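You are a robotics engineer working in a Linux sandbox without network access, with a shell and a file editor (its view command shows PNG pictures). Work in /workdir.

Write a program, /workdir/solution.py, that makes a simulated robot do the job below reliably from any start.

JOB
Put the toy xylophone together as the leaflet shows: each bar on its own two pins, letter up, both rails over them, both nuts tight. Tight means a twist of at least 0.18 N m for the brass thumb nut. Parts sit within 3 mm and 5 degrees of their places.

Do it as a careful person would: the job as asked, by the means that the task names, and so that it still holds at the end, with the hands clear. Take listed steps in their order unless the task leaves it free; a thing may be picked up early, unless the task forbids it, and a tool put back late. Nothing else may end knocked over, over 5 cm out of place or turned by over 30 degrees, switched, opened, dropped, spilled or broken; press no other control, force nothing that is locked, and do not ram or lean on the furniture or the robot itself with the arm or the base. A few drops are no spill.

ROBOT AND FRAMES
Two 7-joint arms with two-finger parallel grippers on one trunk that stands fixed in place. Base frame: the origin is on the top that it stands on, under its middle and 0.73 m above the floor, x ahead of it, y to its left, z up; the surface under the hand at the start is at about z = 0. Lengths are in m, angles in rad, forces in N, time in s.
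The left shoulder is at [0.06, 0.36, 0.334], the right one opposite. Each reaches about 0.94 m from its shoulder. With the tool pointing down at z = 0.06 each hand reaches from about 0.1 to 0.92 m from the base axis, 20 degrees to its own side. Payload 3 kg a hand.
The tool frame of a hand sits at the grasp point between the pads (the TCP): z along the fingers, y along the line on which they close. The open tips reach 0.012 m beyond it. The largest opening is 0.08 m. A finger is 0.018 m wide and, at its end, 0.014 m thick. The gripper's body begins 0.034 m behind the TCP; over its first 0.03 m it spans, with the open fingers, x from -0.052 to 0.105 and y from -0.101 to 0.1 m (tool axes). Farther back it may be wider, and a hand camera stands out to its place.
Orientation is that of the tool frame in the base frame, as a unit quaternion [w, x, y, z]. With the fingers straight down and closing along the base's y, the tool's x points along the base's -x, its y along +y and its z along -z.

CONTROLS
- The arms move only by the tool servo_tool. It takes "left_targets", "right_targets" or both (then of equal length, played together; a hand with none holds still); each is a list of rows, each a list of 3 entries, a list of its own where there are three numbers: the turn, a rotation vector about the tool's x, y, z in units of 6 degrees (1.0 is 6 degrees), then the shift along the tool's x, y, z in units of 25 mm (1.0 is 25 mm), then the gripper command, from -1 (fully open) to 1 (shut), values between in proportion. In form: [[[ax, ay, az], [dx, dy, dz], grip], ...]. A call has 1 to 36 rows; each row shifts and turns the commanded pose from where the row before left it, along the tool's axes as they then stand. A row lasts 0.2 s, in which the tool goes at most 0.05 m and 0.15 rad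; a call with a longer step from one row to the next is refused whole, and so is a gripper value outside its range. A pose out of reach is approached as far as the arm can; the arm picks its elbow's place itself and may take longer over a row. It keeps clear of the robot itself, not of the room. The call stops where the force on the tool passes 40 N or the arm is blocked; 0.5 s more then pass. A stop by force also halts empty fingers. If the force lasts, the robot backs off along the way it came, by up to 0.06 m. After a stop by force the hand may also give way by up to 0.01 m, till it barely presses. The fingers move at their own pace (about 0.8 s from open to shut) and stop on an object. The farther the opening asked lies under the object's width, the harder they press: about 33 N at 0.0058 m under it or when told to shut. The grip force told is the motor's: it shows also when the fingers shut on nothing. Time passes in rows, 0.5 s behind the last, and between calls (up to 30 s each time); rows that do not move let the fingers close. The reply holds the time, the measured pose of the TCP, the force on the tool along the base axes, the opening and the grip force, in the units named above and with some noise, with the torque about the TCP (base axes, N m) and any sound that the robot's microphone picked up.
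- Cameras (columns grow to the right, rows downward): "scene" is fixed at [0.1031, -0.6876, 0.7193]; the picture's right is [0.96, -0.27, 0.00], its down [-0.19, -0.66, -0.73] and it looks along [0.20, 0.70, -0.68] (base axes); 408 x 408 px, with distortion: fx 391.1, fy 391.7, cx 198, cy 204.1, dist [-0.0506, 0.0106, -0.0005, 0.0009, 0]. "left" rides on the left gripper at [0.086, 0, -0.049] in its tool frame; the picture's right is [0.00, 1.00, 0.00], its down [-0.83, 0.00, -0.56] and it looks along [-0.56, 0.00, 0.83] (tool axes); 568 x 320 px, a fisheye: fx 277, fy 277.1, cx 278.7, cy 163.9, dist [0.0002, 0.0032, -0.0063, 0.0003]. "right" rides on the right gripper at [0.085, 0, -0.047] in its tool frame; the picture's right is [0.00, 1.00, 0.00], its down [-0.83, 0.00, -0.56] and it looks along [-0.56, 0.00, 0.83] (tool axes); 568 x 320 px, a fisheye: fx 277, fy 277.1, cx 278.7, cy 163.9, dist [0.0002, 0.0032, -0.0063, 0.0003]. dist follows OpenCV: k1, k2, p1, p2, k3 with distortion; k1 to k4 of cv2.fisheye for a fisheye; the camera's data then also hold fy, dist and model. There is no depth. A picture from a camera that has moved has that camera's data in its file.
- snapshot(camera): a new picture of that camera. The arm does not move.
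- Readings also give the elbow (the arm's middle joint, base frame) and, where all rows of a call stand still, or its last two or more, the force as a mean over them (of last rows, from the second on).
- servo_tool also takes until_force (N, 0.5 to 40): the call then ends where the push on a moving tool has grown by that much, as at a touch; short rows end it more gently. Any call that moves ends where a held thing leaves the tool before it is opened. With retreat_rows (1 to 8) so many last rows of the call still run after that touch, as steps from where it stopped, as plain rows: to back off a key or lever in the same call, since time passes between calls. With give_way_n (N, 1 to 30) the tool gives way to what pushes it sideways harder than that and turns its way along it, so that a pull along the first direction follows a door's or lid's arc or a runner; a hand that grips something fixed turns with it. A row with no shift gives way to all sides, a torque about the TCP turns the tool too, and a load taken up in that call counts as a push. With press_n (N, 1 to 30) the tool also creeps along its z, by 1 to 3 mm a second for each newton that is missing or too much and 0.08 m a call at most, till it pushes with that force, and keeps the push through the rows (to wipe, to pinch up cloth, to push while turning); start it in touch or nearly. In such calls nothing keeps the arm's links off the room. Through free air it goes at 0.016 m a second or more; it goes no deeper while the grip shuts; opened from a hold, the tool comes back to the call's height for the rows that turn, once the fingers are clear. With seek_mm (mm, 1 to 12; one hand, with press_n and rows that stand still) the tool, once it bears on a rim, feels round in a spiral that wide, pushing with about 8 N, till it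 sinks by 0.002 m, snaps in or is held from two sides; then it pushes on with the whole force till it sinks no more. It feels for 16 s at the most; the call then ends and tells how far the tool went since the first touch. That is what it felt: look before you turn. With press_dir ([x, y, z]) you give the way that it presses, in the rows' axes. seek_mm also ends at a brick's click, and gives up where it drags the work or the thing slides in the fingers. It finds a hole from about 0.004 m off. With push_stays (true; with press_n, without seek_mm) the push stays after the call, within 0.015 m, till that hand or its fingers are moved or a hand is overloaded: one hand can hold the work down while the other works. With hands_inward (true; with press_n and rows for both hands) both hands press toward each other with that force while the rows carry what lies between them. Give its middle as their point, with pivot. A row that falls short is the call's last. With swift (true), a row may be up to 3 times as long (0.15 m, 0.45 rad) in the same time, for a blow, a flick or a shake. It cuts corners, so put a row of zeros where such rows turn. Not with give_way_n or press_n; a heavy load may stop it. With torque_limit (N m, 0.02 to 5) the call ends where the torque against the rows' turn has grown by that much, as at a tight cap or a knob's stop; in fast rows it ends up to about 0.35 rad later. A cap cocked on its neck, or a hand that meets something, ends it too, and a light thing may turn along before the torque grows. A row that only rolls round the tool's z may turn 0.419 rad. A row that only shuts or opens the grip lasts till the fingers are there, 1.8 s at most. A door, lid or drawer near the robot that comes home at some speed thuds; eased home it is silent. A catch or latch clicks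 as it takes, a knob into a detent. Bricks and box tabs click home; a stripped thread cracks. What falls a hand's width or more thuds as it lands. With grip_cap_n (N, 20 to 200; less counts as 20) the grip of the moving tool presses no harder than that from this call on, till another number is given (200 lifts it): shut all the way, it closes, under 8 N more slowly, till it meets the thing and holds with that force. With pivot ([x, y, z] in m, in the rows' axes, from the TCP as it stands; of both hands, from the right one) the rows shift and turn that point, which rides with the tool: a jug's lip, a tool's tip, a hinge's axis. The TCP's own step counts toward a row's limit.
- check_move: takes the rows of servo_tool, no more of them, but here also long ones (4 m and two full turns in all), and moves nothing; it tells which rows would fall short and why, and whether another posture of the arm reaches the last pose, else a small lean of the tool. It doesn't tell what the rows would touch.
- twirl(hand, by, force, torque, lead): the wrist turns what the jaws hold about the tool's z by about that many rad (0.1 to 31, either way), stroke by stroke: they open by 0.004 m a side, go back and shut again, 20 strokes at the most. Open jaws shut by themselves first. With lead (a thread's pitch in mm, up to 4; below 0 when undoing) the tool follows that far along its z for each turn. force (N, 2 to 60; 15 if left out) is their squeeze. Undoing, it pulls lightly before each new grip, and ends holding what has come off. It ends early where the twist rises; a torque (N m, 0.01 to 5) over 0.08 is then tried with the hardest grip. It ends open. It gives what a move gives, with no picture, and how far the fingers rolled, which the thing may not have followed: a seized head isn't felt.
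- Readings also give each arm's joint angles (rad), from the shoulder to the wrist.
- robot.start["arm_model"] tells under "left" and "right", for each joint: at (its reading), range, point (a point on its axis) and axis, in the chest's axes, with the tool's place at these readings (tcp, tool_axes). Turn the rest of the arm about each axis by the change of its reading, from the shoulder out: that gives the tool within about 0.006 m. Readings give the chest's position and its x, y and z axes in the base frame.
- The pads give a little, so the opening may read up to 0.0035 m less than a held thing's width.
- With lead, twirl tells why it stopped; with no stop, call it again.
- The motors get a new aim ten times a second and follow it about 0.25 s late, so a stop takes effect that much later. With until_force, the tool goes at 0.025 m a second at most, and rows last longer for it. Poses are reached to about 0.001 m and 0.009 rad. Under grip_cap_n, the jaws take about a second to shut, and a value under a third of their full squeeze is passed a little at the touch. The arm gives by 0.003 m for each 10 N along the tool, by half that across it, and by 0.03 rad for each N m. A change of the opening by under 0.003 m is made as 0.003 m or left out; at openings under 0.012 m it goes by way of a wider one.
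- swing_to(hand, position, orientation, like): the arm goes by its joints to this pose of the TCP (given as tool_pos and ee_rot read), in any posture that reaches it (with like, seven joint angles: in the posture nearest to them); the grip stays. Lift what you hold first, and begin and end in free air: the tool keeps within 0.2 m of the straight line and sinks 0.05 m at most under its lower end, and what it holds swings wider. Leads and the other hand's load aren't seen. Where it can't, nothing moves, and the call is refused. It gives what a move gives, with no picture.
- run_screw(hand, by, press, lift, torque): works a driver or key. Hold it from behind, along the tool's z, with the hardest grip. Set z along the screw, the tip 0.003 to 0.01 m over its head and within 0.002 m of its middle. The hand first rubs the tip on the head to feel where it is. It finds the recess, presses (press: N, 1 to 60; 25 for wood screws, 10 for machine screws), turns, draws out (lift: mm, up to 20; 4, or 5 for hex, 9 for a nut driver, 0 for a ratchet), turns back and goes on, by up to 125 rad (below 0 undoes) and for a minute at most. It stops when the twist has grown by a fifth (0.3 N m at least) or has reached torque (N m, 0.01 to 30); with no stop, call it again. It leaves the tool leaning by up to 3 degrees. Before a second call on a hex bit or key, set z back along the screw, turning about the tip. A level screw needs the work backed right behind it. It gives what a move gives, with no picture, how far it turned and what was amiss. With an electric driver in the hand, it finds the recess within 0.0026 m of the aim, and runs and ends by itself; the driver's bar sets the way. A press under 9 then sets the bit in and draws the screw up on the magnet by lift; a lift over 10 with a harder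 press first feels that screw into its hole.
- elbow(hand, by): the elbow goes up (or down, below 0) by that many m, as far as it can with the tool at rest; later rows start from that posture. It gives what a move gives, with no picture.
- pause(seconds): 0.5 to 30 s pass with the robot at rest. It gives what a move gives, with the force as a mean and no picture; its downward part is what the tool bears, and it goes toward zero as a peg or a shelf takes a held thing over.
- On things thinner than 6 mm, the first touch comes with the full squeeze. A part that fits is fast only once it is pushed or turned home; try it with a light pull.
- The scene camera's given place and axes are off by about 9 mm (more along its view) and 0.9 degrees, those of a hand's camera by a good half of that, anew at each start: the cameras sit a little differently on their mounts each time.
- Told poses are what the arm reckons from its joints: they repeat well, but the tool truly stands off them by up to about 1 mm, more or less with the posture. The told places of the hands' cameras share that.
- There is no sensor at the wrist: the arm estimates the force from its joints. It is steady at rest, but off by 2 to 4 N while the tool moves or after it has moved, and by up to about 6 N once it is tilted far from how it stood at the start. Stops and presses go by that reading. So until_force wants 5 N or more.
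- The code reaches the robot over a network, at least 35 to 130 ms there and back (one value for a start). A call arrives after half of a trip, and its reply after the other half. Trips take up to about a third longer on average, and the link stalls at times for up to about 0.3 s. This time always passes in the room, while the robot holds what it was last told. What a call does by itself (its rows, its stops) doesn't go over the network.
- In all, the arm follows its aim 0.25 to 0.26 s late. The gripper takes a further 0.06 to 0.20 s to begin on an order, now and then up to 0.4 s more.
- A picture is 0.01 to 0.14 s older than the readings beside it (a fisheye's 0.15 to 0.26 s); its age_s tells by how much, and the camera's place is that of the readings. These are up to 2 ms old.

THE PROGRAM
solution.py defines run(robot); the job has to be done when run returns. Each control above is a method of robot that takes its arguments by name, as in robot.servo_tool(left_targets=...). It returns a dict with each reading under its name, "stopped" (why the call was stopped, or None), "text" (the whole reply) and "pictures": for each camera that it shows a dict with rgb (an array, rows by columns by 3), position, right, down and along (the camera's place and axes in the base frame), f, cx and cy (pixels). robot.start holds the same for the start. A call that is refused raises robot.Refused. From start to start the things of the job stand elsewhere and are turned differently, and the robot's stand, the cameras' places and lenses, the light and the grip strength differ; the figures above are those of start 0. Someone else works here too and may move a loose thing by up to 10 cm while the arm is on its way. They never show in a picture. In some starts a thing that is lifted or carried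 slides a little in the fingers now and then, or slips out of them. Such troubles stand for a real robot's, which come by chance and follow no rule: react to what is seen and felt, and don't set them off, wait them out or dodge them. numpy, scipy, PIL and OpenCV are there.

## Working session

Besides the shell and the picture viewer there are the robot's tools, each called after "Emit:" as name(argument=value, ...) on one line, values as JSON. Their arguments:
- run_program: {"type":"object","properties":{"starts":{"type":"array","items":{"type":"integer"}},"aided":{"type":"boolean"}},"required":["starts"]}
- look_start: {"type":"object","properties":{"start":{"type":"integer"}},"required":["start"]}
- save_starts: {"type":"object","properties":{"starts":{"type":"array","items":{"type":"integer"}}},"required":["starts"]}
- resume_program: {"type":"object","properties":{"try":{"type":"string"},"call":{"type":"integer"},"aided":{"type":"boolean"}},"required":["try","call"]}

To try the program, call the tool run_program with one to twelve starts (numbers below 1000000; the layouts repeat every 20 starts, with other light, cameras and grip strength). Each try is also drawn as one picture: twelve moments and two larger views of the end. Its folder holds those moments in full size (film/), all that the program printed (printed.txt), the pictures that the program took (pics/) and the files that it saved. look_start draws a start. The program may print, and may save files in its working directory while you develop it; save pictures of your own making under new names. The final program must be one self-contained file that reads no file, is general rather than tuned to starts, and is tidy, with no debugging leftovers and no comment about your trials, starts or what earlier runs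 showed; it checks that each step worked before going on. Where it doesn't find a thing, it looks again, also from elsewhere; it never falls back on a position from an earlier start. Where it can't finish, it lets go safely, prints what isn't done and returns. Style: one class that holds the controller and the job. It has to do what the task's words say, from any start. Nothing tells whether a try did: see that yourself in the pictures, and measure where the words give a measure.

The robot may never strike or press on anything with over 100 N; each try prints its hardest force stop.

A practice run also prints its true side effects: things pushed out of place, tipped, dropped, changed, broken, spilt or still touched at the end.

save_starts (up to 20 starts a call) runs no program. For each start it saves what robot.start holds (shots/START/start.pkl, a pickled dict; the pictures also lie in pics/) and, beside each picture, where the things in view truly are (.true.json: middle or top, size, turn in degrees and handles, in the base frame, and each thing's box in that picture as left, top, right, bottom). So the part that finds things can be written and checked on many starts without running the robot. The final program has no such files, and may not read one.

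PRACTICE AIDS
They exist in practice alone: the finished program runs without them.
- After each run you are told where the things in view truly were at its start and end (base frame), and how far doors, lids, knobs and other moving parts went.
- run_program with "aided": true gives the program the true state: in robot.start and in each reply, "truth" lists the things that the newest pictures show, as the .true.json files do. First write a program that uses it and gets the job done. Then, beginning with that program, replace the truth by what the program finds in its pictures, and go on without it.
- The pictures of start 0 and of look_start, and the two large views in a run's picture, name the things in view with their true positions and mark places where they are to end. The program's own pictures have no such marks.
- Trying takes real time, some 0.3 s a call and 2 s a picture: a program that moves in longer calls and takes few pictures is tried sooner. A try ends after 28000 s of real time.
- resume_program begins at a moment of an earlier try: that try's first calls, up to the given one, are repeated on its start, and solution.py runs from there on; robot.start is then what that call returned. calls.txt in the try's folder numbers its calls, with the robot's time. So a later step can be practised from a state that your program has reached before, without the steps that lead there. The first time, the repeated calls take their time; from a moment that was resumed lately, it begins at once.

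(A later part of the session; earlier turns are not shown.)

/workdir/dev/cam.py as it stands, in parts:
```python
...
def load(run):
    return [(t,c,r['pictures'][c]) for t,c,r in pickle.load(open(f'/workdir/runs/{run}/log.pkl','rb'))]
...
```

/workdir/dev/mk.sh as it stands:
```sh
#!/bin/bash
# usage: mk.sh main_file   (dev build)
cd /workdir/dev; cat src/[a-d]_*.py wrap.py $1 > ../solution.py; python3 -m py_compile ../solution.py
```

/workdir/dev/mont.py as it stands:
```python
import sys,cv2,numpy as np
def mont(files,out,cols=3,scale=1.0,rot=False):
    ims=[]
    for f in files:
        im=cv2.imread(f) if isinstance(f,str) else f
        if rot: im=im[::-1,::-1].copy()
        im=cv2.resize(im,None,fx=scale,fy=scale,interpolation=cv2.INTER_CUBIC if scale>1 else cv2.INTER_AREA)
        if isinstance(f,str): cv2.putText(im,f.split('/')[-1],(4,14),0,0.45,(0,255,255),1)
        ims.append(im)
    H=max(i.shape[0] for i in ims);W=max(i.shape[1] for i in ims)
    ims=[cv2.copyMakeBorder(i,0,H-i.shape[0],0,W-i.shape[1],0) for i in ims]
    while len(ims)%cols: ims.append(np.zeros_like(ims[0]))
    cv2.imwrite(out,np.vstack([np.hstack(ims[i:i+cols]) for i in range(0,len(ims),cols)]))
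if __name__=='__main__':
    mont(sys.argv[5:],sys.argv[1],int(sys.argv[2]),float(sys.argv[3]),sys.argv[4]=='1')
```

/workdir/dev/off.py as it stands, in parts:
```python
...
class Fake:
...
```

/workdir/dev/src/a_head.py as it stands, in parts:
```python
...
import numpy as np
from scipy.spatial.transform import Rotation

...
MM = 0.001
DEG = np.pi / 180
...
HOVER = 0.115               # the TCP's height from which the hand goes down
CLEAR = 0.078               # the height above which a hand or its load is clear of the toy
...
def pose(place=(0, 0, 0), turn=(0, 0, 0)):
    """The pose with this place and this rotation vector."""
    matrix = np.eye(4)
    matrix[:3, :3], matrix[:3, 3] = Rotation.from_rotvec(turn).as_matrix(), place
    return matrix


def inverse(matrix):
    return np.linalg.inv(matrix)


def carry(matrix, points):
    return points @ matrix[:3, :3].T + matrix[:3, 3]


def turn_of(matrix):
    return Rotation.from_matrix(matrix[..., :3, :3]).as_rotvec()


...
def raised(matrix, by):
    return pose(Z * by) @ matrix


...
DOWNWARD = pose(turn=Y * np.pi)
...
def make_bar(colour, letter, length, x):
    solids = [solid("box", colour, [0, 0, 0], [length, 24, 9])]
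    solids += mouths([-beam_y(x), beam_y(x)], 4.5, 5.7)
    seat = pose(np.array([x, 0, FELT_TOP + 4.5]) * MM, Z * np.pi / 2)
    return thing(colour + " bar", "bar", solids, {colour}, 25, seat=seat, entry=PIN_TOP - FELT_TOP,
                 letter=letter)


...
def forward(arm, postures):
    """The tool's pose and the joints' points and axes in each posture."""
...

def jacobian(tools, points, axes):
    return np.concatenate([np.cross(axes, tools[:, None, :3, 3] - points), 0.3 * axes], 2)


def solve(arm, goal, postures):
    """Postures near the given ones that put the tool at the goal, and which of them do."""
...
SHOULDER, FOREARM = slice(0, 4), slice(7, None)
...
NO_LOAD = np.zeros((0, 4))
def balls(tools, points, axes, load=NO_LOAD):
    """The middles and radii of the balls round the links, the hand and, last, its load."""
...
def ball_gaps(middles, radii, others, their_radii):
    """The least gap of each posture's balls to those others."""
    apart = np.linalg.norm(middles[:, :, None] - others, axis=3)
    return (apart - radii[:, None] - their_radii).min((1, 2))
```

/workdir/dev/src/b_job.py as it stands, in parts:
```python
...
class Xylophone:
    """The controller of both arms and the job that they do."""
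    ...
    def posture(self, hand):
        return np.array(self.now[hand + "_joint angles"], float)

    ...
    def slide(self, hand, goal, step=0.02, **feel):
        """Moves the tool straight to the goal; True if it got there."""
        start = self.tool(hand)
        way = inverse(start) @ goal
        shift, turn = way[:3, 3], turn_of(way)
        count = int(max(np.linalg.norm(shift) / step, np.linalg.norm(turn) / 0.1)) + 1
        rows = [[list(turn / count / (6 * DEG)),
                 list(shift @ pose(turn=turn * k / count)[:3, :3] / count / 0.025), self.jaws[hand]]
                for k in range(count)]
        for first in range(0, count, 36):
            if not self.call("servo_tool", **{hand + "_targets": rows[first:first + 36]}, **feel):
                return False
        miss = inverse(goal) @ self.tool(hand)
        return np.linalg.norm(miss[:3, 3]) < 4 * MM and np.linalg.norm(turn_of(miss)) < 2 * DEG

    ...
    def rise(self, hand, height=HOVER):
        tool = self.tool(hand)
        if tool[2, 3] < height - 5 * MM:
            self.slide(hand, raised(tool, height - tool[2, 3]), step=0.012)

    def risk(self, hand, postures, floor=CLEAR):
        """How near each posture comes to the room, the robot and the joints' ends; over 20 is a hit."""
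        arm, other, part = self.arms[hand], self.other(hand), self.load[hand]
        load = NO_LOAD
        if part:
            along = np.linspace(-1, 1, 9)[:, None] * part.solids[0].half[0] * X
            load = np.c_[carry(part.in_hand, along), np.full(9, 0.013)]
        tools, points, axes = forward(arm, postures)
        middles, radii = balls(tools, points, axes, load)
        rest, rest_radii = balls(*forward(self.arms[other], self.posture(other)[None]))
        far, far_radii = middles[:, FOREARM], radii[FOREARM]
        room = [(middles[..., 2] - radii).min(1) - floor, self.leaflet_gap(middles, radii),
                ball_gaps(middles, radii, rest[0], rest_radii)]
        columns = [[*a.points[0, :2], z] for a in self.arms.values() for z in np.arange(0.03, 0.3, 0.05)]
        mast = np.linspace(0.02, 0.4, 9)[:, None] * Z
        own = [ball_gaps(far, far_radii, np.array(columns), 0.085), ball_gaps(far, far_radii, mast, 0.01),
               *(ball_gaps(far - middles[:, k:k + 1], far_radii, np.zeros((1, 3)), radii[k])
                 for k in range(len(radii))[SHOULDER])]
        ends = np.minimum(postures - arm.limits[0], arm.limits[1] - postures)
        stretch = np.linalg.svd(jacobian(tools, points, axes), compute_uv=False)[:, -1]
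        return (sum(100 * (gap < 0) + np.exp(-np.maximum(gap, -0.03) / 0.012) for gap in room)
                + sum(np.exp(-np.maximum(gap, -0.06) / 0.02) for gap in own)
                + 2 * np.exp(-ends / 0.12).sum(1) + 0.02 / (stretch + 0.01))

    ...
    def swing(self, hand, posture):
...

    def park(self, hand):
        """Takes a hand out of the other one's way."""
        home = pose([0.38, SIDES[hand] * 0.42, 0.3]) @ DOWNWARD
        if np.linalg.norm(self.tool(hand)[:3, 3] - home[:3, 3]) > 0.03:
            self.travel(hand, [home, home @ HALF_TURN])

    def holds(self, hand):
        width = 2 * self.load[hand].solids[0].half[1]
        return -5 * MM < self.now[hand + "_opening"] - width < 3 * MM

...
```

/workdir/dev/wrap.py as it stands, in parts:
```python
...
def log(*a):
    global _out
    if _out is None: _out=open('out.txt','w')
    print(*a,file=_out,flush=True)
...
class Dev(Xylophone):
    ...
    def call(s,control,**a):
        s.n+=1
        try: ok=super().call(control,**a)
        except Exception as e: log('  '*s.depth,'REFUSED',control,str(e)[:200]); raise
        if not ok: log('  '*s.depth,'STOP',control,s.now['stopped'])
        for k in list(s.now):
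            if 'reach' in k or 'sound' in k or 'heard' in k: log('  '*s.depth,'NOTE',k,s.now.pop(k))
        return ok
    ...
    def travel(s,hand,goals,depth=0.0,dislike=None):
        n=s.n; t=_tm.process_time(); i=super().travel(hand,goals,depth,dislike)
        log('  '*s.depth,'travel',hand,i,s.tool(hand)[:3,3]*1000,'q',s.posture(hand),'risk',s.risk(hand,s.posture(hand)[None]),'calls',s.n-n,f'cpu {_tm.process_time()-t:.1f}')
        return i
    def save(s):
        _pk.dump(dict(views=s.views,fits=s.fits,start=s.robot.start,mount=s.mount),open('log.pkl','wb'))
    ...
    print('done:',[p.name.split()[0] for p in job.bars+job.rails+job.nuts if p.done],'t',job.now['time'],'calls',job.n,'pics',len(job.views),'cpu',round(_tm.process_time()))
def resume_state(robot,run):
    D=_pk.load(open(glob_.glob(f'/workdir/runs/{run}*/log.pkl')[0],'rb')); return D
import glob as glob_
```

```bash
cd /workdir/runs/009_start2; cut -c1-250 out.txt | grep -v REFUSED; grep REFUSED out.txt | sort | uniq -c
```

```text
['stopped', 'text', 'time', 'left_tool_pos', 'left_ee_rot', 'left_wrist_force', 'left_wrist_torque', 'left_opening', 'left_grasp_force', 'left_joint angles', 'left_elbow', 'right_tool_pos', 'right_ee_rot', 'right_wrist_force', 'right_wrist_torque', '
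filled
1 tilt 0 31 31 axchange 31 z 0.11 0.11 0.17 dev 0.02 [-0.8  0.2  1.3  2.7  2.7 -0.4  0.9] [ 0.2  0.2  0.1 -0.3  0.   0.2 -0.4] err 0.18
1 tilt 31 33 33 axchange 11 z 0.17 0.17 0.19 dev 0.00 [-0.6  0.4  1.5  2.4  2.6 -0.2  0.7] [-0.2  0.2  0.  -0.1 -0.5 -0.1  0. ] err 0.01
1 tilt 33 33 28 axchange 19 z 0.19 0.19 0.21 dev 0.00 [-0.9  0.6  1.5  2.4  2.  -0.3  0.7] [-0.  -0.3 -0.   0.   0.  -0.1  0.4] err 0.01
1 tilt 28 28 14 axchange 14 z 0.21 0.14 0.14 dev 0.02 [-0.9  0.3  1.4  2.4  2.1 -0.4  1.1] [-0.5  0.1 -0.2  0.1  0.5 -0.   0.2] err 0.01
1 tilt 14 29 29 axchange 21 z 0.14 0.13 0.14 dev 0.05 [-1.4  0.4  1.2  2.4  2.6 -0.4  1.3] [ 0.1 -0.  -0.1  0.2 -1.5  0.   0. ] err 0.01
1 tilt 29 29 29 axchange 26 z 0.14 0.12 0.14 dev 0.02 [-1.3  0.3  1.1  2.7  1.1 -0.4  1.3] [ 0.2 -0.2 -0.7  0.2 -0.1 -0.   0.1] err 0.03
1 tilt 29 40 40 axchange 13 z 0.14 0.14 0.20 dev 0.01 [-1.1  0.1  0.4  2.9  1.  -0.4  1.4] [ 0.1 -0.  -0.4 -0.1 -0.6  0.  -0.8] err 0.2
1 tilt 40 40 32 axchange 9 z 0.20 0.14 0.14 dev 0.01 [-1.2  0.   0.3  2.8  0.4 -0.4  0.6] [ 0.2  0.1 -0.5  0.1 -0.4  0.  -0.6] err 0.05
```

```bash
cd /workdir/dev; python3 - <<'E'
s=open('wrap.py').read()
s=s.replace('''    def save(s):''','''    def swing(s,hand,q):
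        q0=s.posture(hand); path=np.linspace(q0,q,21); T,P,A=forward(s.arms[hand],path); tl=np.degrees(np.arccos(-T[:,2,2])); line=np.linspace(T[0,:3,3],T[-1,:3,3],21)
        ok=super().swing(hand,q); err=np.abs(s.posture(hand)-q).max()
        if not ok or err>0.25 or getattr(s,'verbose',0):
            log('  '*s.depth,'swing',int(ok),f'tilt {tl[0]:.0f} {tl.max():.0f} {tl[-1]:.0f} rot {np.linalg.norm(turn_of(inverse(T[0])@T[-1]))/DEG:.0f} z {T[0,2,3]:.2f} {T[:,2,3].min():.2f} {T[-1,2,3]:.2f} dev {np.linalg.norm(T[:,:3,3]-line,axis=1).max():.2f}',q0,q-q0,T[-1,:3,3]*1000,f'err {err:.2f}')
        return ok
    def save(s):''')
s=s.replace('''def resume_state(robot,run):
    D=_pk.load(open(glob_.glob(f'/workdir/runs/{run}*/log.pkl')[0],'rb')); return D
import glob as glob_
''','''import glob as _glob
def resumed(robot,run):
    D=_pk.load(open(_glob.glob(f'/workdir/runs/{run}*/log.pkl')[0],'rb'))
    st={**D['start'],**{k:v for k,v in robot.start.items() if k!='pictures'}}
    class W:
        start=D['start']; Refused=robot.Refused
        def __getattr__(s,k): return getattr(robot,k)
    job=Dev(W()); job.now=st; job.mount=D['mount']; job.D=D
    return job
''')
open('wrap.py','w').write(s)
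E
cat > m2.py <<'E'
def run(robot):
    job=resumed(robot,'008'); job.verbose=1; job.leaflet.pose=pose([0.52,0.04,0])
    hand='left'; job.jaws[hand]=1.; part=job.bars[0]; job.load[hand]=part; part.in_hand=pose([0,0,0.01])@DOWNWARD
    for p,f in(((0.283,0.146),0),((0.292,0.275),1),((0.283,0.08),0),((0.292,0.375),1),((0.283,-0.08),1),((0.292,0.325),0),((0.283,0.146),0)):
        job.travel(hand,[pose([*p,HOVER],Z*np.pi*f)@DOWNWARD],0.06)
E
./mk.sh m2.py
```

```text
(no output)
```

Emit:
resume_program(try="008_start2", call=80)

```text
start 2: the program ran to its end; ended at 155 s after 38 calls; force stops 0; side effects: none; picture: runs/010_start2/film.png
truly, at the start (base frame, m): xylophone frame middle [0.283, 0.027, 0.035], turned -90.0 degrees; blue tone bar middle [0.293, 0.225, 0.021], turned -90.0 degrees; red tone bar middle [0.293, 0.275, 0.021], turned -90.0 degrees; pink tone bar middle [0.293, 0.325, 0.021], turned -90.0 degrees; yellow tone bar middle [0.293, 0.375, 0.021], turned -90.0 degrees; keeper rail middle [0.35, 0.425, 0.021], turned 0.0 degrees; green tone bar middle [0.293, -0.205, 0.021], turned -90.0 degrees; purple tone bar middle [0.293, -0.255, 0.021], turned -90.0 degrees; orange tone bar middle [0.293, -0.305, 0.021], turned -90.0 degrees; teal tone bar middle [0.293, -0.355, 0.021], turned -90.0 degrees; keeper rail middle [0.35, -0.405, 0.021], turned 0.0 degrees; brass thumb nut middle [0.474, 0.254, 0.017], turned -116.0 degrees; brass thumb nut middle [0.409, -0.36, 0.017], turned -148.0 degrees; xylophone leaflet middle [0.615, 0.045, 0.133], turned -88.0 degrees; pale parts board middle [0.345, -0.305, 0.01], turned -90.0 degrees
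truly, at the end (base frame, m): xylophone frame middle [0.283, 0.027, 0.035], turned -90.0 degrees; blue tone bar middle [0.293, 0.225, 0.021], turned -90.0 degrees; red tone bar middle [0.306, -0.068, 0.043], turned 68.0 degrees; pink tone bar middle [0.293, 0.325, 0.021], turned -90.0 degrees; yellow tone bar middle [0.293, 0.375, 0.021], turned -90.0 degrees; keeper rail middle [0.35, 0.425, 0.021], turned 0.0 degrees; green tone bar middle [0.293, -0.205, 0.021], turned -90.0 degrees; purple tone bar middle [0.293, -0.255, 0.021], turned -90.0 degrees; orange tone bar middle [0.293, -0.305, 0.021], turned -90.0 degrees; teal tone bar middle [0.293, -0.355, 0.021], turned -90.0 degrees; keeper rail middle [0.35, -0.405, 0.021], turned 0.0 degrees; brass thumb nut middle [0.474, 0.254, 0.017], turned -116.0 degrees; brass thumb nut middle [0.409, -0.36, 0.017], turned -148.0 degrees; dark parts board middle [0.345, 0.325, 0.01], turned -90.0 degrees; pale parts board middle [0.345, -0.305, 0.01], turned -90.0 degrees; xylophone leaflet middle [0.615, 0.045, 0.133], turned -88.0 degrees
solution.py:923: RuntimeWarning: invalid value encountered in arccos
  q0=s.posture(hand); path=np.linspace(q0,q,21); T,P,A=forward(s.arms[hand],path); tl=np.degrees(np.arccos(-T[:,2,2])); line=np.linspace(T[0,:3,3],T[-1,:3,3],21)
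```

```bash
cd /workdir/runs/010_start2; cut -c1-250 out.txt | grep -v REFUSED; grep REFUSED out.txt | sort | uniq -c
```

```text
 swing 0 tilt 0 37 37 rot 65 z 0.11 0.11 0.20 dev 0.03 [-0.8  0.2  1.3  2.7  2.7 -0.4  0.9] [ 0.1 -0.4  0.  -0.1 -0.4  0.5 -0.2] [460.  193.1 202.2] err 0.46
 swing 0 tilt 0 49 49 rot 109 z 0.11 0.11 0.30 dev 0.08 [-0.8  0.2  1.3  2.7  2.7 -0.4  0.9] [ 0.2 -0.7  0.1 -0.2 -0.8  0.7 -0.3] [484.3  34.4 303.5] err 0.79
 swing 0 tilt 0 37 37 rot 64 z 0.11 0.11 0.19 dev 0.03 [-0.8  0.2  1.3  2.7  2.7 -0.4  0.9] [ 0.2 -0.4  0.1 -0.1 -0.4  0.5 -0.1] [438.1 138.2 188.6] err 0.52
 swing 0 tilt 0 33 33 rot 61 z 0.11 0.11 0.18 dev 0.02 [-0.8  0.2  1.3  2.7  2.7 -0.4  0.9] [ 0.1 -0.4  0.  -0.  -0.4  0.4 -0.2] [437.4 210.7 181.8] err 0.43
 swing 0 tilt 0 38 38 rot 70 z 0.11 0.11 0.21 dev 0.03 [-0.8  0.2  1.3  2.7  2.7 -0.4  0.9] [ 0.1 -0.4  0.1 -0.1 -0.6  0.5 -0.2] [468.5 160.4 212.7] err 0.56
 swing 0 tilt 0 45 45 rot 102 z 0.11 0.11 0.27 dev 0.08 [-0.8  0.2  1.3  2.7  2.7 -0.4  0.9] [ 0.2 -0.7  0.2 -0.2 -0.8  0.6 -0.1] [449.8  23.5 270.8] err 0.80
 travel left None [291.2 276.1 114.7] q [-0.8  0.2  1.3  2.7  2.7 -0.4  0.9] risk [2.] calls 6 cpu 1.1
 swing 1 tilt 0 29 29 rot 33 z 0.11 0.11 0.18 dev 0.01 [-0.8  0.2  1.3  2.7  2.7 -0.4  0.9] [-0.1  0.1  0.2 -0.3 -0.2  0.2 -0.1] [439.7 149.4 180.1] err 0.01
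 swing 1 tilt 29 29 0 rot 33 z 0.18 0.12 0.12 dev 0.01 [-0.9  0.3  1.5  2.4  2.5 -0.2  0.8] [ 0.  -0.  -0.1  0.3  0.1 -0.2  0.2] [292. 275. 115.] err 0.02
 travel left 0 [292.3 275.3 115.6] q [-0.9  0.2  1.4  2.7  2.6 -0.5  1. ] risk [1.8] calls 3 cpu 0.2
 swing 0 tilt 0 53 53 rot 129 z 0.12 0.12 0.34 dev 0.09 [-0.9  0.2  1.4  2.7  2.6 -0.5  1. ] [ 0.2 -0.8  0.  -0.3 -0.7  0.7 -0.8] [499.1   9.3 339.2] err 0.80
 swing 0 tilt 0 47 47 rot 110 z 0.12 0.12 0.30 dev 0.09 [-0.9  0.2  1.4  2.7  2.6 -0.5  1. ] [ 0.2 -0.6  0.2 -0.4 -0.8  0.6 -0.3] [471.5 -34.8 302.5] err 0.79
 swing 0 tilt 0 50 50 rot 109 z 0.12 0.12 0.29 dev 0.08 [-0.9  0.2  1.4  2.7  2.6 -0.5  1. ] [ 0.1 -0.9  0.1 -0.3 -0.6  0.9 -0.5] [498.1  35.2 292.6] err 0.88
 swing 0 tilt 0 50 50 rot 108 z 0.12 0.12 0.30 dev 0.08 [-0.9  0.2  1.4  2.7  2.6 -0.5  1. ] [ 0.2 -0.9  0.1 -0.2 -0.6  0.8 -0.5] [489.9  40.3 295.9] err 0.88
 swing 0 tilt 0 41 41 rot 113 z 0.12 0.12 0.26 dev 0.07 [-0.9  0.2  1.4  2.7  2.6 -0.5  1. ] [ 0.1 -0.6  0.2 -0.3 -0.9  0.6 -0.5] [480.6  27.1 260.5] err 0.88
 swing 1 tilt 0 40 40 rot 72 z 0.12 0.12 0.22 dev 0.04 [-0.9  0.2  1.4  2.7  2.6 -0.5  1. ] [ 0.   0.1  0.2 -0.2 -1.1  0.3  0.1] [501.7  76.  223. ] err 0.01
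 swing 1 tilt 40 51 50 rot 65 z 0.22 0.22 0.40 dev 0.03 [-0.8  0.3  1.5  2.5  1.5 -0.1  1.2] [ 0.   0.1  0.2 -0.2 -1.1  0.3  0.1] [ 467.5 -126.   401.2] err 0.01
 swing 1 tilt 50 50 23 rot 36 z 0.40 0.23 0.23 dev 0.01 [-0.8  0.4  1.7  2.2  0.3  0.2  1.3] [-0.   0.2 -0.1  0.3 -0.8  0.3  0.2] [372.4 -39.2 232.4] err 0.04
 swing 1 tilt 23 nan nan rot 33 z 0.23 0.11 0.11 dev 0.01 [-0.8  0.5  1.6  2.5 -0.4  0.5  1.5] [-0.1  0.2 -0.1  0.3 -0.8  0.3  0.2] [283.  80. 115.] err 0.04
 travel left 0 [283.1  80.1 114.8] q [-0.9  0.7  1.5  2.8 -1.1  0.7  1.7] risk [0.8] calls 10 cpu 1.1
 swing 1 tilt 0 25 25 rot 46 z 0.12 0.12 0.20 dev 0.01 [-0.9  0.7  1.5  2.8 -1.1  0.7  1.7] [-0.2 -0.1  0.  -0.2  0.9 -0.2 -0.3] [427.7  57.6 203.5] err 0.03
 swing 1 tilt 25 48 48 rot 48 z 0.20 0.20 0.32 dev 0.02 [-1.1  0.5  1.6  2.5 -0.2  0.5  1.4] [-0.2 -0.1  0.  -0.2  0.8 -0.2 -0.2] [605.8 135.  316.4] err 0.01
 swing 1 tilt 48 48 36 rot 51 z 0.32 0.18 0.18 dev 0.02 [-1.3  0.4  1.6  2.3  0.6  0.3  1.2] [-0.1 -0.1 -0.1  0.2  1.  -0.4 -0.3] [536.  295.8 184.5] err 0.01
 swing 1 tilt 36 36 0 rot 57 z 0.18 0.11 0.12 dev 0.03 [-1.3  0.3  1.6  2.5  1.6 -0.1  0.9] [-0.1 -0.1 -0.1  0.2  1.  -0.4 -0.3] [292. 375. 115.] err 0.01
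 travel left 0 [292.2 374.8 115. ] q [-1.4  0.2  1.5  2.7  2.6 -0.4  0.6] risk [1.9] calls 5 cpu 0.3
 swing 0 tilt 0 44 44 rot 116 z 0.12 0.11 0.21 dev 0.06 [-1.4  0.2  1.5  2.7  2.6 -0.4  0.6] [ 0.4  0.2  0.  -0.3 -1.1  0.4 -0.5] [539.1 142.9 207.8] err 1.13
 swing 1 tilt 0 33 33 rot 98 z 0.12 0.12 0.17 dev 0.04 [-1.4  0.2  1.5  2.7  2.6 -0.4  0.6] [ 0.3  0.1 -0.  -0.2 -0.9  0.3 -0.5] [512.6 238.7 175. ] err 0.02
 swing 0 tilt 33 47 47 rot 95 z 0.18 0.18 0.29 dev 0.03 [-1.1  0.3  1.5  2.5  1.7 -0.1  0.1] [ 0.3  0.1 -0.  -0.2 -0.9  0.3 -0.5] [531.1 -16.4 292.7] err 0.91
 swing 1 tilt 33 51 51 rot 75 z 0.18 0.18 0.24 dev 0.03 [-1.1  0.3  1.5  2.5  1.7 -0.1  0.1] [ 0.2  0.2  0.  -0.1 -0.8  0.4 -0.3] [480.6   7.6 239.3] err 0.01
 swing 1 tilt 51 53 50 rot 71 z 0.24 0.24 0.28 dev 0.02 [-0.9  0.5  1.5  2.4  1.   0.2 -0.2] [ 0.2  0.2  0.  -0.1 -0.8  0.4 -0.3] [337.9 -97.3 281.4] err 0.01
 STOP swing_to stopped (left hand): the held thing left the tool; the commanded pose is now the measured one
 NOTE heard thud
 swing 0 tilt 49 49 29 rot 62 z 0.28 0.21 0.21 dev 0.01 [-0.7  0.8  1.6  2.4  0.2  0.6 -0.5] [ 0.2  0.2 -0.1 -0.  -0.8  0.3 -0.4] [272.1 -78.7 205.6] err 0.40
 travel left None [294.1 -90.3 246.9] q [-0.6  0.8  1.5  2.3 -0.2  0.8 -0.7] risk [0.1] calls 6 cpu 0.6
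 swing 1 tilt 38 64 64 rot 55 z 0.25 0.25 0.35 dev 0.04 [-0.6  0.8  1.5  2.3 -0.2  0.8 -0.7] [-0.2 -0.3  0.1 -0.1  1.4 -0.5 -0.7] [ 455.1 -105.7  354.7] err 0.04
 swing 1 tilt 64 64 39 rot 42 z 0.36 0.19 0.19 dev 0.03 [-0.8  0.5  1.7  2.3  1.2  0.3 -1.4] [-0.2 -0.1 -0.1  0.3  0.7 -0.4 -0.4] [473.1 121.5 187.3] err 0.07
 swing 1 tilt 39 39 0 rot 46 z 0.19 0.11 0.12 dev 0.04 [-1.   0.3  1.6  2.5  1.8 -0.  -1.7] [-0.2 -0.1 -0.1  0.2  0.7 -0.4 -0.5] [292. 325. 115.] err 0.08
 travel left 0 [292.1 325.1 114.8] q [-1.2  0.3  1.5  2.8  2.5 -0.5 -2.2] risk [1.9] calls 4 cpu 0.2
 swing 1 tilt 0 33 33 rot 33 z 0.12 0.12 0.19 dev 0.02 [-1.2  0.3  1.5  2.8  2.5 -0.5 -2.2] [ 0.2 -0.4 -0.  -0.2 -0.2  0.4  0.5] [473.9 241.5 187.5] err 0.02
 swing 1 tilt 33 53 53 rot 27 z 0.19 0.19 0.31 dev 0.03 [-1.  -0.1  1.5  2.6  2.3 -0.1 -1.7] [ 0.2 -0.4  0.  -0.2 -0.2  0.4  0.5] [524.7  36.8 312.2] err 0.02
 swing 1 tilt 53 nan nan rot 55 z 0.31 0.12 0.12 dev 0.07 [-0.8 -0.6  1.5  2.4  2.1  0.3 -1.2] [ 0.4 -0.6  0.1  0.5 -0.6  0.8  1. ] [283. 146. 115.] err 0.07
 travel left 0 [283.3 145.7 114.7] q [-0.4 -1.1  1.6  2.9  1.4  1.1 -0.1] risk [1.3] calls 4 cpu 0.3
     13  REFUSED swing_to it found no way there; nothing moved
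```

```bash
cd /workdir/dev; python3 - <<'E'
s=open('src/b_job.py').read()
i=s.index('    def risk(self'); j=s.index('    def park(self')
s=s[:i]+'''    def gaps(self, hand, postures, floor):
        """Each posture's gaps to the room, its gaps to the robot itself, and its kinematics."""
        arm, other, part = self.arms[hand], self.other(hand), self.load[hand]
        load = NO_LOAD
        if part:
            along = np.linspace(-1, 1, 9)[:, None] * part.solids[0].half[0] * X
            load = np.c_[carry(part.in_hand, along), np.full(9, 0.013)]
        chain = forward(arm, postures)
        middles, radii = balls(*chain, load)
        rest, rest_radii = balls(*forward(self.arms[other], self.posture(other)[None]))
        room = [(middles[..., 2] - radii).min(1) - floor, self.leaflet_gap(middles, radii),
                ball_gaps(middles, radii, rest, rest_radii)]
        far = middles[:, FOREARM], radii[FOREARM]
        column = arm.points[0] - np.linspace(0.05, 0.3, 6)[:, None] * Z
        mast = np.linspace(0.02, 0.4, 9)[:, None] * Z
        own = [ball_gaps(*far, column[None], 0.085), ball_gaps(*far, mast[None], 0.01),
               ball_gaps(*far, middles[:, SHOULDER], radii[SHOULDER])]
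        return np.array(room), np.array(own), chain

    def leaflet_gap(self, middles, radii):
        """The leaflet leans back from its lower edge; till that is found a wide berth is kept."""
        edge, half = (pose([0.45, 0, 0]), 0.3) if self.leaflet.pose is None else (self.leaflet.pose, 0.215)
        x, y, z = np.moveaxis(carry(inverse(edge), middles), -1, 0)
        beyond = np.array([0.589 * z - 0.808 * x, np.abs(y) - half, z - 0.265])
        return (np.linalg.norm(beyond.clip(0), axis=0) + beyond.max(0).clip(None, 0) - radii).min(1)

    def risk(self, hand, postures, floor=CLEAR):
        """A cost that grows toward the room, the robot and the joints' ends, and which postures hit."""
        room, own, chain = self.gaps(hand, postures, floor)
        limits = self.arms[hand].limits
        cost = (2 * np.logaddexp(0, -room / 0.006).sum(0) + 1.4 * np.logaddexp(0, -own / 0.012).sum(0)
                + 2 * np.exp(-np.minimum(postures - limits[0], limits[1] - postures) / 0.12).sum(1))
        return cost, room.min(0) < 0, chain

    @staticmethod
    def other(hand):
        return "right" if hand == "left" else "left"

    def choices(self, hand, goals, depth=0.0, dislike=None):
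        """Postures for any of the goals, best first, from which the tool can also go down by depth."""
        arm, found = self.arms[hand], []
        for index, goal in enumerate(goals):
            seeds = self.chance.uniform(*arm.limits, (600, 7))
            seeds[:100] = self.posture(hand) + self.chance.normal(0, 0.4, (100, 7)) * [1, 1, 1, 1, 1, 1, 5]
            high, good = solve(arm, goal, seeds)
            low, reached = solve(arm, raised(goal, -depth), high)
            cost = 0.15 * distance(high - self.posture(hand)) + 0.3 * distance(low - high)
            for postures, floor in ((high, CLEAR), (low, -1)):
                risk, hits, chain = self.risk(hand, postures, floor)
                cost += risk + 0.02 / (np.linalg.svd(jacobian(*chain), compute_uv=False)[:, -1] + 0.01)
                good &= reached & ~hits
            cost += 0 if dislike is None else dislike[index]
            found += [Record(cost=c, posture=q, index=index) for c, q in zip(cost[good], high[good])]
        return sorted(found, key=lambda choice: choice.cost)

    def route(self, hand, end, shake):
        """Postures that lead clear of everything to the end, with a load kept low and level; or None."""
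        start, limits, loaded = self.posture(hand), self.arms[hand].limits, bool(self.load[hand])
        legs = int(distance(end - start) / (0.45 if loaded else 0.9) + shake) + 1
        shares = np.arange(4 * legs + 1) / 4
        blend = np.clip(1 - np.abs(shares[:, None] - np.arange(legs + 1)), 0, 1)

        def with_ends(flat):
            return np.vstack([start, flat.reshape(-1, 7), end])

        def cost_and_slope(flat):
            stops = with_ends(flat)
            probes = (blend @ stops)[:, None] + np.vstack([np.zeros(7), 1e-5 * np.eye(7)])
            cost, _, (tools, _, _) = self.risk(hand, probes.reshape(-1, 7))
            if loaded:
                cost += 8 * (1 + tools[:, 2, 2]) + ((tools[:, 2, 3] - HOVER) / 0.04) ** 2
            cost, steps = cost.reshape(-1, 8) / 4, np.diff(stops, axis=0)
            slope = blend.T @ (cost[:, 1:] - cost[:, :1]) / 1e-5
            pull = 2 * steps * JOINT_WEIGHTS ** 2
            return cost[:, 0].sum() + np.sum(pull * steps), (slope[1:-1] - 2 * np.diff(pull, axis=0)).ravel()

        flat = (np.linspace(start, end, legs + 1)[1:-1] + self.chance.normal(0, 0.3 * shake, 7)).ravel()
        if legs > 1:
            flat = minimize(cost_and_slope, flat, jac=True, method="L-BFGS-B", options={"maxiter": 80},
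                            bounds=np.tile(limits.T + [0.08, -0.08], (legs - 1, 1))).x
        room = self.gaps(hand, blend @ with_ends(flat), CLEAR)[0]
        clear = np.all(room.min(1) > np.minimum(room[:, 0], 0) - 2 * MM)
        return with_ends(flat)[1:] if clear else None

    def swing(self, hand, posture, splits=2):
        """Goes by the joints to the posture, in shorter swings if a long one is refused."""
        tool = forward(self.arms[hand], posture[None])[0][0]
        x, y, z, w = Rotation.from_matrix(tool[:3, :3]).as_quat()
        try:
            return self.call("swing_to", hand=hand, position=list(tool[:3, 3]), orientation=[w, x, y, z],
                             like=list(posture))
        except self.robot.Refused:
            halves = (self.posture(hand) + posture) / 2, posture
            return splits > 0 and all(self.swing(hand, half, splits - 1) for half in halves)

    def travel(self, hand, goals, depth=0.0, dislike=None):
        """Takes the tool through free air to the best of the goals; gives its index, or None."""
        self.rise(hand)
        for tries, choice in enumerate(self.choices(hand, goals, depth, dislike)[:24:3]):
            stops = self.route(hand, choice.posture, min(tries, 2))
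            if stops is not None and all(self.swing(hand, stop) for stop in stops):
                return choice.index
            if self.load[hand] and not self.holds(hand):
                break
        return None

'''+s[j:]
s=s.replace('''        """Moves the tool straight to the goal; True if it got there."""
''','''        """Moves the tool straight to the goal; True if it got there."""
''')
open('src/b_job.py','w').write(s)
s=open('src/a_head.py').read()
s=s.replace("from scipy.spatial.transform","from scipy.optimize import minimize\nfrom scipy.spatial.transform")
s=s.replace("middles[:, :, None] - others, axis=3)","middles[:, :, None] - others[:, None], axis=3)")
s=s.replace('''def jacobian(''','''JOINT_WEIGHTS = np.array([1, 1, 1, 1, 0.7, 0.7, 0.4])


def distance(change):
    """The size of a change of posture."""
    return np.linalg.norm(change * JOINT_WEIGHTS, axis=-1)


def jacobian(''')
s=s.replace('''[length, 24, 9])]''','''[length, 24, 9], rim=0.7)]''')
open('src/a_head.py','w').write(s)
s=open('wrap.py').read()
s=s.replace("s.risk(hand,s.posture(hand)[None])","s.risk(hand,s.posture(hand)[None])[0]").replace("def swing(s,hand,q):","def swing(s,hand,q,splits=2):").replace("super().swing(hand,q)","super().swing(hand,q,splits)").replace("np.arccos(-T[:,2,2])","np.arccos(np.clip(-T[:,2,2],-1,1))")
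open('wrap.py','w').write(s)
E
cat > t2.py <<'E'
from off import *
S=pickle.load(open('/workdir/shots/1/start.pkl','rb')); job=Xylophone(Fake(S)); job.leaflet.pose=pose([0.48,0,0])
hand='left'; job.now['right_joint angles']=[-0.2,-0.7,0,2.8,0,1,-.2]
for p,f in(((0.292,0.275),(0.283,0.146)),((0.292,0.375),(0.283,0.08)),((0.235,0.375),(0.264,-0.11)),((0.235,0.225),(0.264,-0.04)),((0.29,0.425),(0.35,0.13))):
  for flip in(0,1):
    job.load[hand]=None
    g=pose([*p,HOVER],Z*np.pi*flip)@DOWNWARD
    t=time.time(); c=job.choices(hand,[g],0.085); t1=time.time()
    if not c: print('none'); continue
    r=job.route(hand,c[0].posture,0); print(p,flip,len(c),round(c[0].cost,1),c[0].posture,r is not None and len(r),round(t1-t,2),round(time.time()-t1,2))
    job.now['left_joint angles']=c[0].posture
    part=job.bars[0]; job.load[hand]=part; part.in_hand=pose([0,0,0.01])@DOWNWARD
    g=pose([*f,HOVER],Z*np.pi*flip)@DOWNWARD; c=job.choices(hand,[g],0.06); t1=time.time(); r=job.route(hand,c[0].posture,0)
    if r is None: print('   no route'); continue
    path=np.vstack([np.linspace(a,b,6) for a,b in zip([job.posture(hand),*r],r)]); T=forward(job.arms[hand],path)[0]
    print('   ->',c[0].posture,len(r),'tilt',np.degrees(np.arccos(np.clip(-T[:,2,2],-1,1))).max().round(),'z',T[:,2,3].min().round(3),T[:,2,3].max().round(3),'x',T[:,0,3].max().round(2),'y',T[:,1,3].max().round(2),'risk',job.risk(hand,path)[0].max().round(1),'step',distance(np.diff(r,axis=0)).max().round(2),round(time.time()-t1,2))
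    job.now['left_joint angles']=c[0].posture
E
python3 t2.py
```

```text
(0.292, 0.275) 0 11 3.5 [-0.86  0.25  1.39  2.71  2.55 -0.46 -2.07] 4 0.21 0.05
   -> [-0.42 -1.15  1.56  2.88  1.45  1.17 -0.14] 5 tilt 24.0 z 0.115 0.129 x 0.36 y 0.28 risk 1.2 step 0.68 0.42
(0.292, 0.275) 1 12 3.3 [-0.81  0.22  1.32  2.69  2.63 -0.44  0.97] 3 0.2 0.03
   -> [-1.19  1.05  1.59  2.88 -1.4   1.07 -1.49] 8 tilt 21.0 z 0.114 0.128 x 0.45 y 0.31 risk 1.3 step 0.69 0.59
(0.292, 0.375) 0 4 3.9 [-1.42  0.28  1.56  2.77  2.47 -0.46 -2.39] 4 0.21 0.07
   -> [-0.46 -1.    1.61  2.74  1.35  1.03  0.02] 6 tilt 23.0 z 0.115 0.129 x 0.41 y 0.38 risk 1.3 step 0.66 0.46
(0.292, 0.375) 1 9 3.8 [-1.43  0.31  1.58  2.78  2.42 -0.47  0.82] 3 0.2 0.03
   -> [-0.89  1.11  1.53  2.73 -1.41  1.14 -1.34] 8 tilt 20.0 z 0.114 0.13 x 0.45 y 0.39 risk 1.4 step 0.64 0.61
(0.235, 0.375) 0 1 11.0 [-1.97  0.23  2.11  2.93  2.59 -0.39 -2.47] 4 0.2 0.05
   -> [-1.   -0.48  2.21  2.32  0.67  0.64  0.69] 6 tilt 22.0 z 0.115 0.136 x 0.45 y 0.37 risk 5.1 step 0.64 0.45
(0.235, 0.375) 1 7 5.4 [ 1.07 -0.19 -0.97  2.91  2.7  -0.37  0.52] 5 0.21 0.07
   -> [ 1.38  0.28 -0.21  2.36  0.12  0.52 -2.06] 6 tilt 21.0 z 0.114 0.125 x 0.46 y 0.39 risk 3.4 step 0.62 0.48
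(0.235, 0.225) 0 10 3.9 [-0.78  0.24  1.63  2.79  2.54 -0.43 -1.73] 4 0.21 0.07
   -> [-0.7  -0.51  1.9   2.51  0.88  0.65  0.49] 5 tilt 22.0 z 0.115 0.127 x 0.33 y 0.23 risk 1.3 step 0.61 0.44
(0.235, 0.225) 1 8 4.6 [ 2.1   0.37 -1.7   2.84 -2.3  -0.5  -0.38] 6 0.2 0.13
   -> [ 1.32  0.14 -0.21  2.57  0.07  0.43 -2.09] 6 tilt 21.0 z 0.112 0.13 x 0.34 y 0.23 risk 1.7 step 0.69 0.5
(0.29, 0.425) 0 7 4.3 [-1.61  0.36  1.57  2.77  2.33 -0.51 -2.44] 5 0.21 0.25
   -> [-0.73 -1.04  1.62  2.7   1.37  1.08 -0.22] 6 tilt 20.0 z 0.115 0.128 x 0.46 y 0.43 risk 1.6 step 0.61 0.58
(0.29, 0.425) 1 13 3.7 [-1.43  0.17  1.29  2.71  2.74 -0.42  0.22] 3 0.21 0.03
   -> [-1.07  0.93  1.52  2.7  -1.31  0.97 -1.61] 8 tilt 21.0 z 0.113 0.127 x 0.48 y 0.51 risk 1.6 step 0.68 0.6
```

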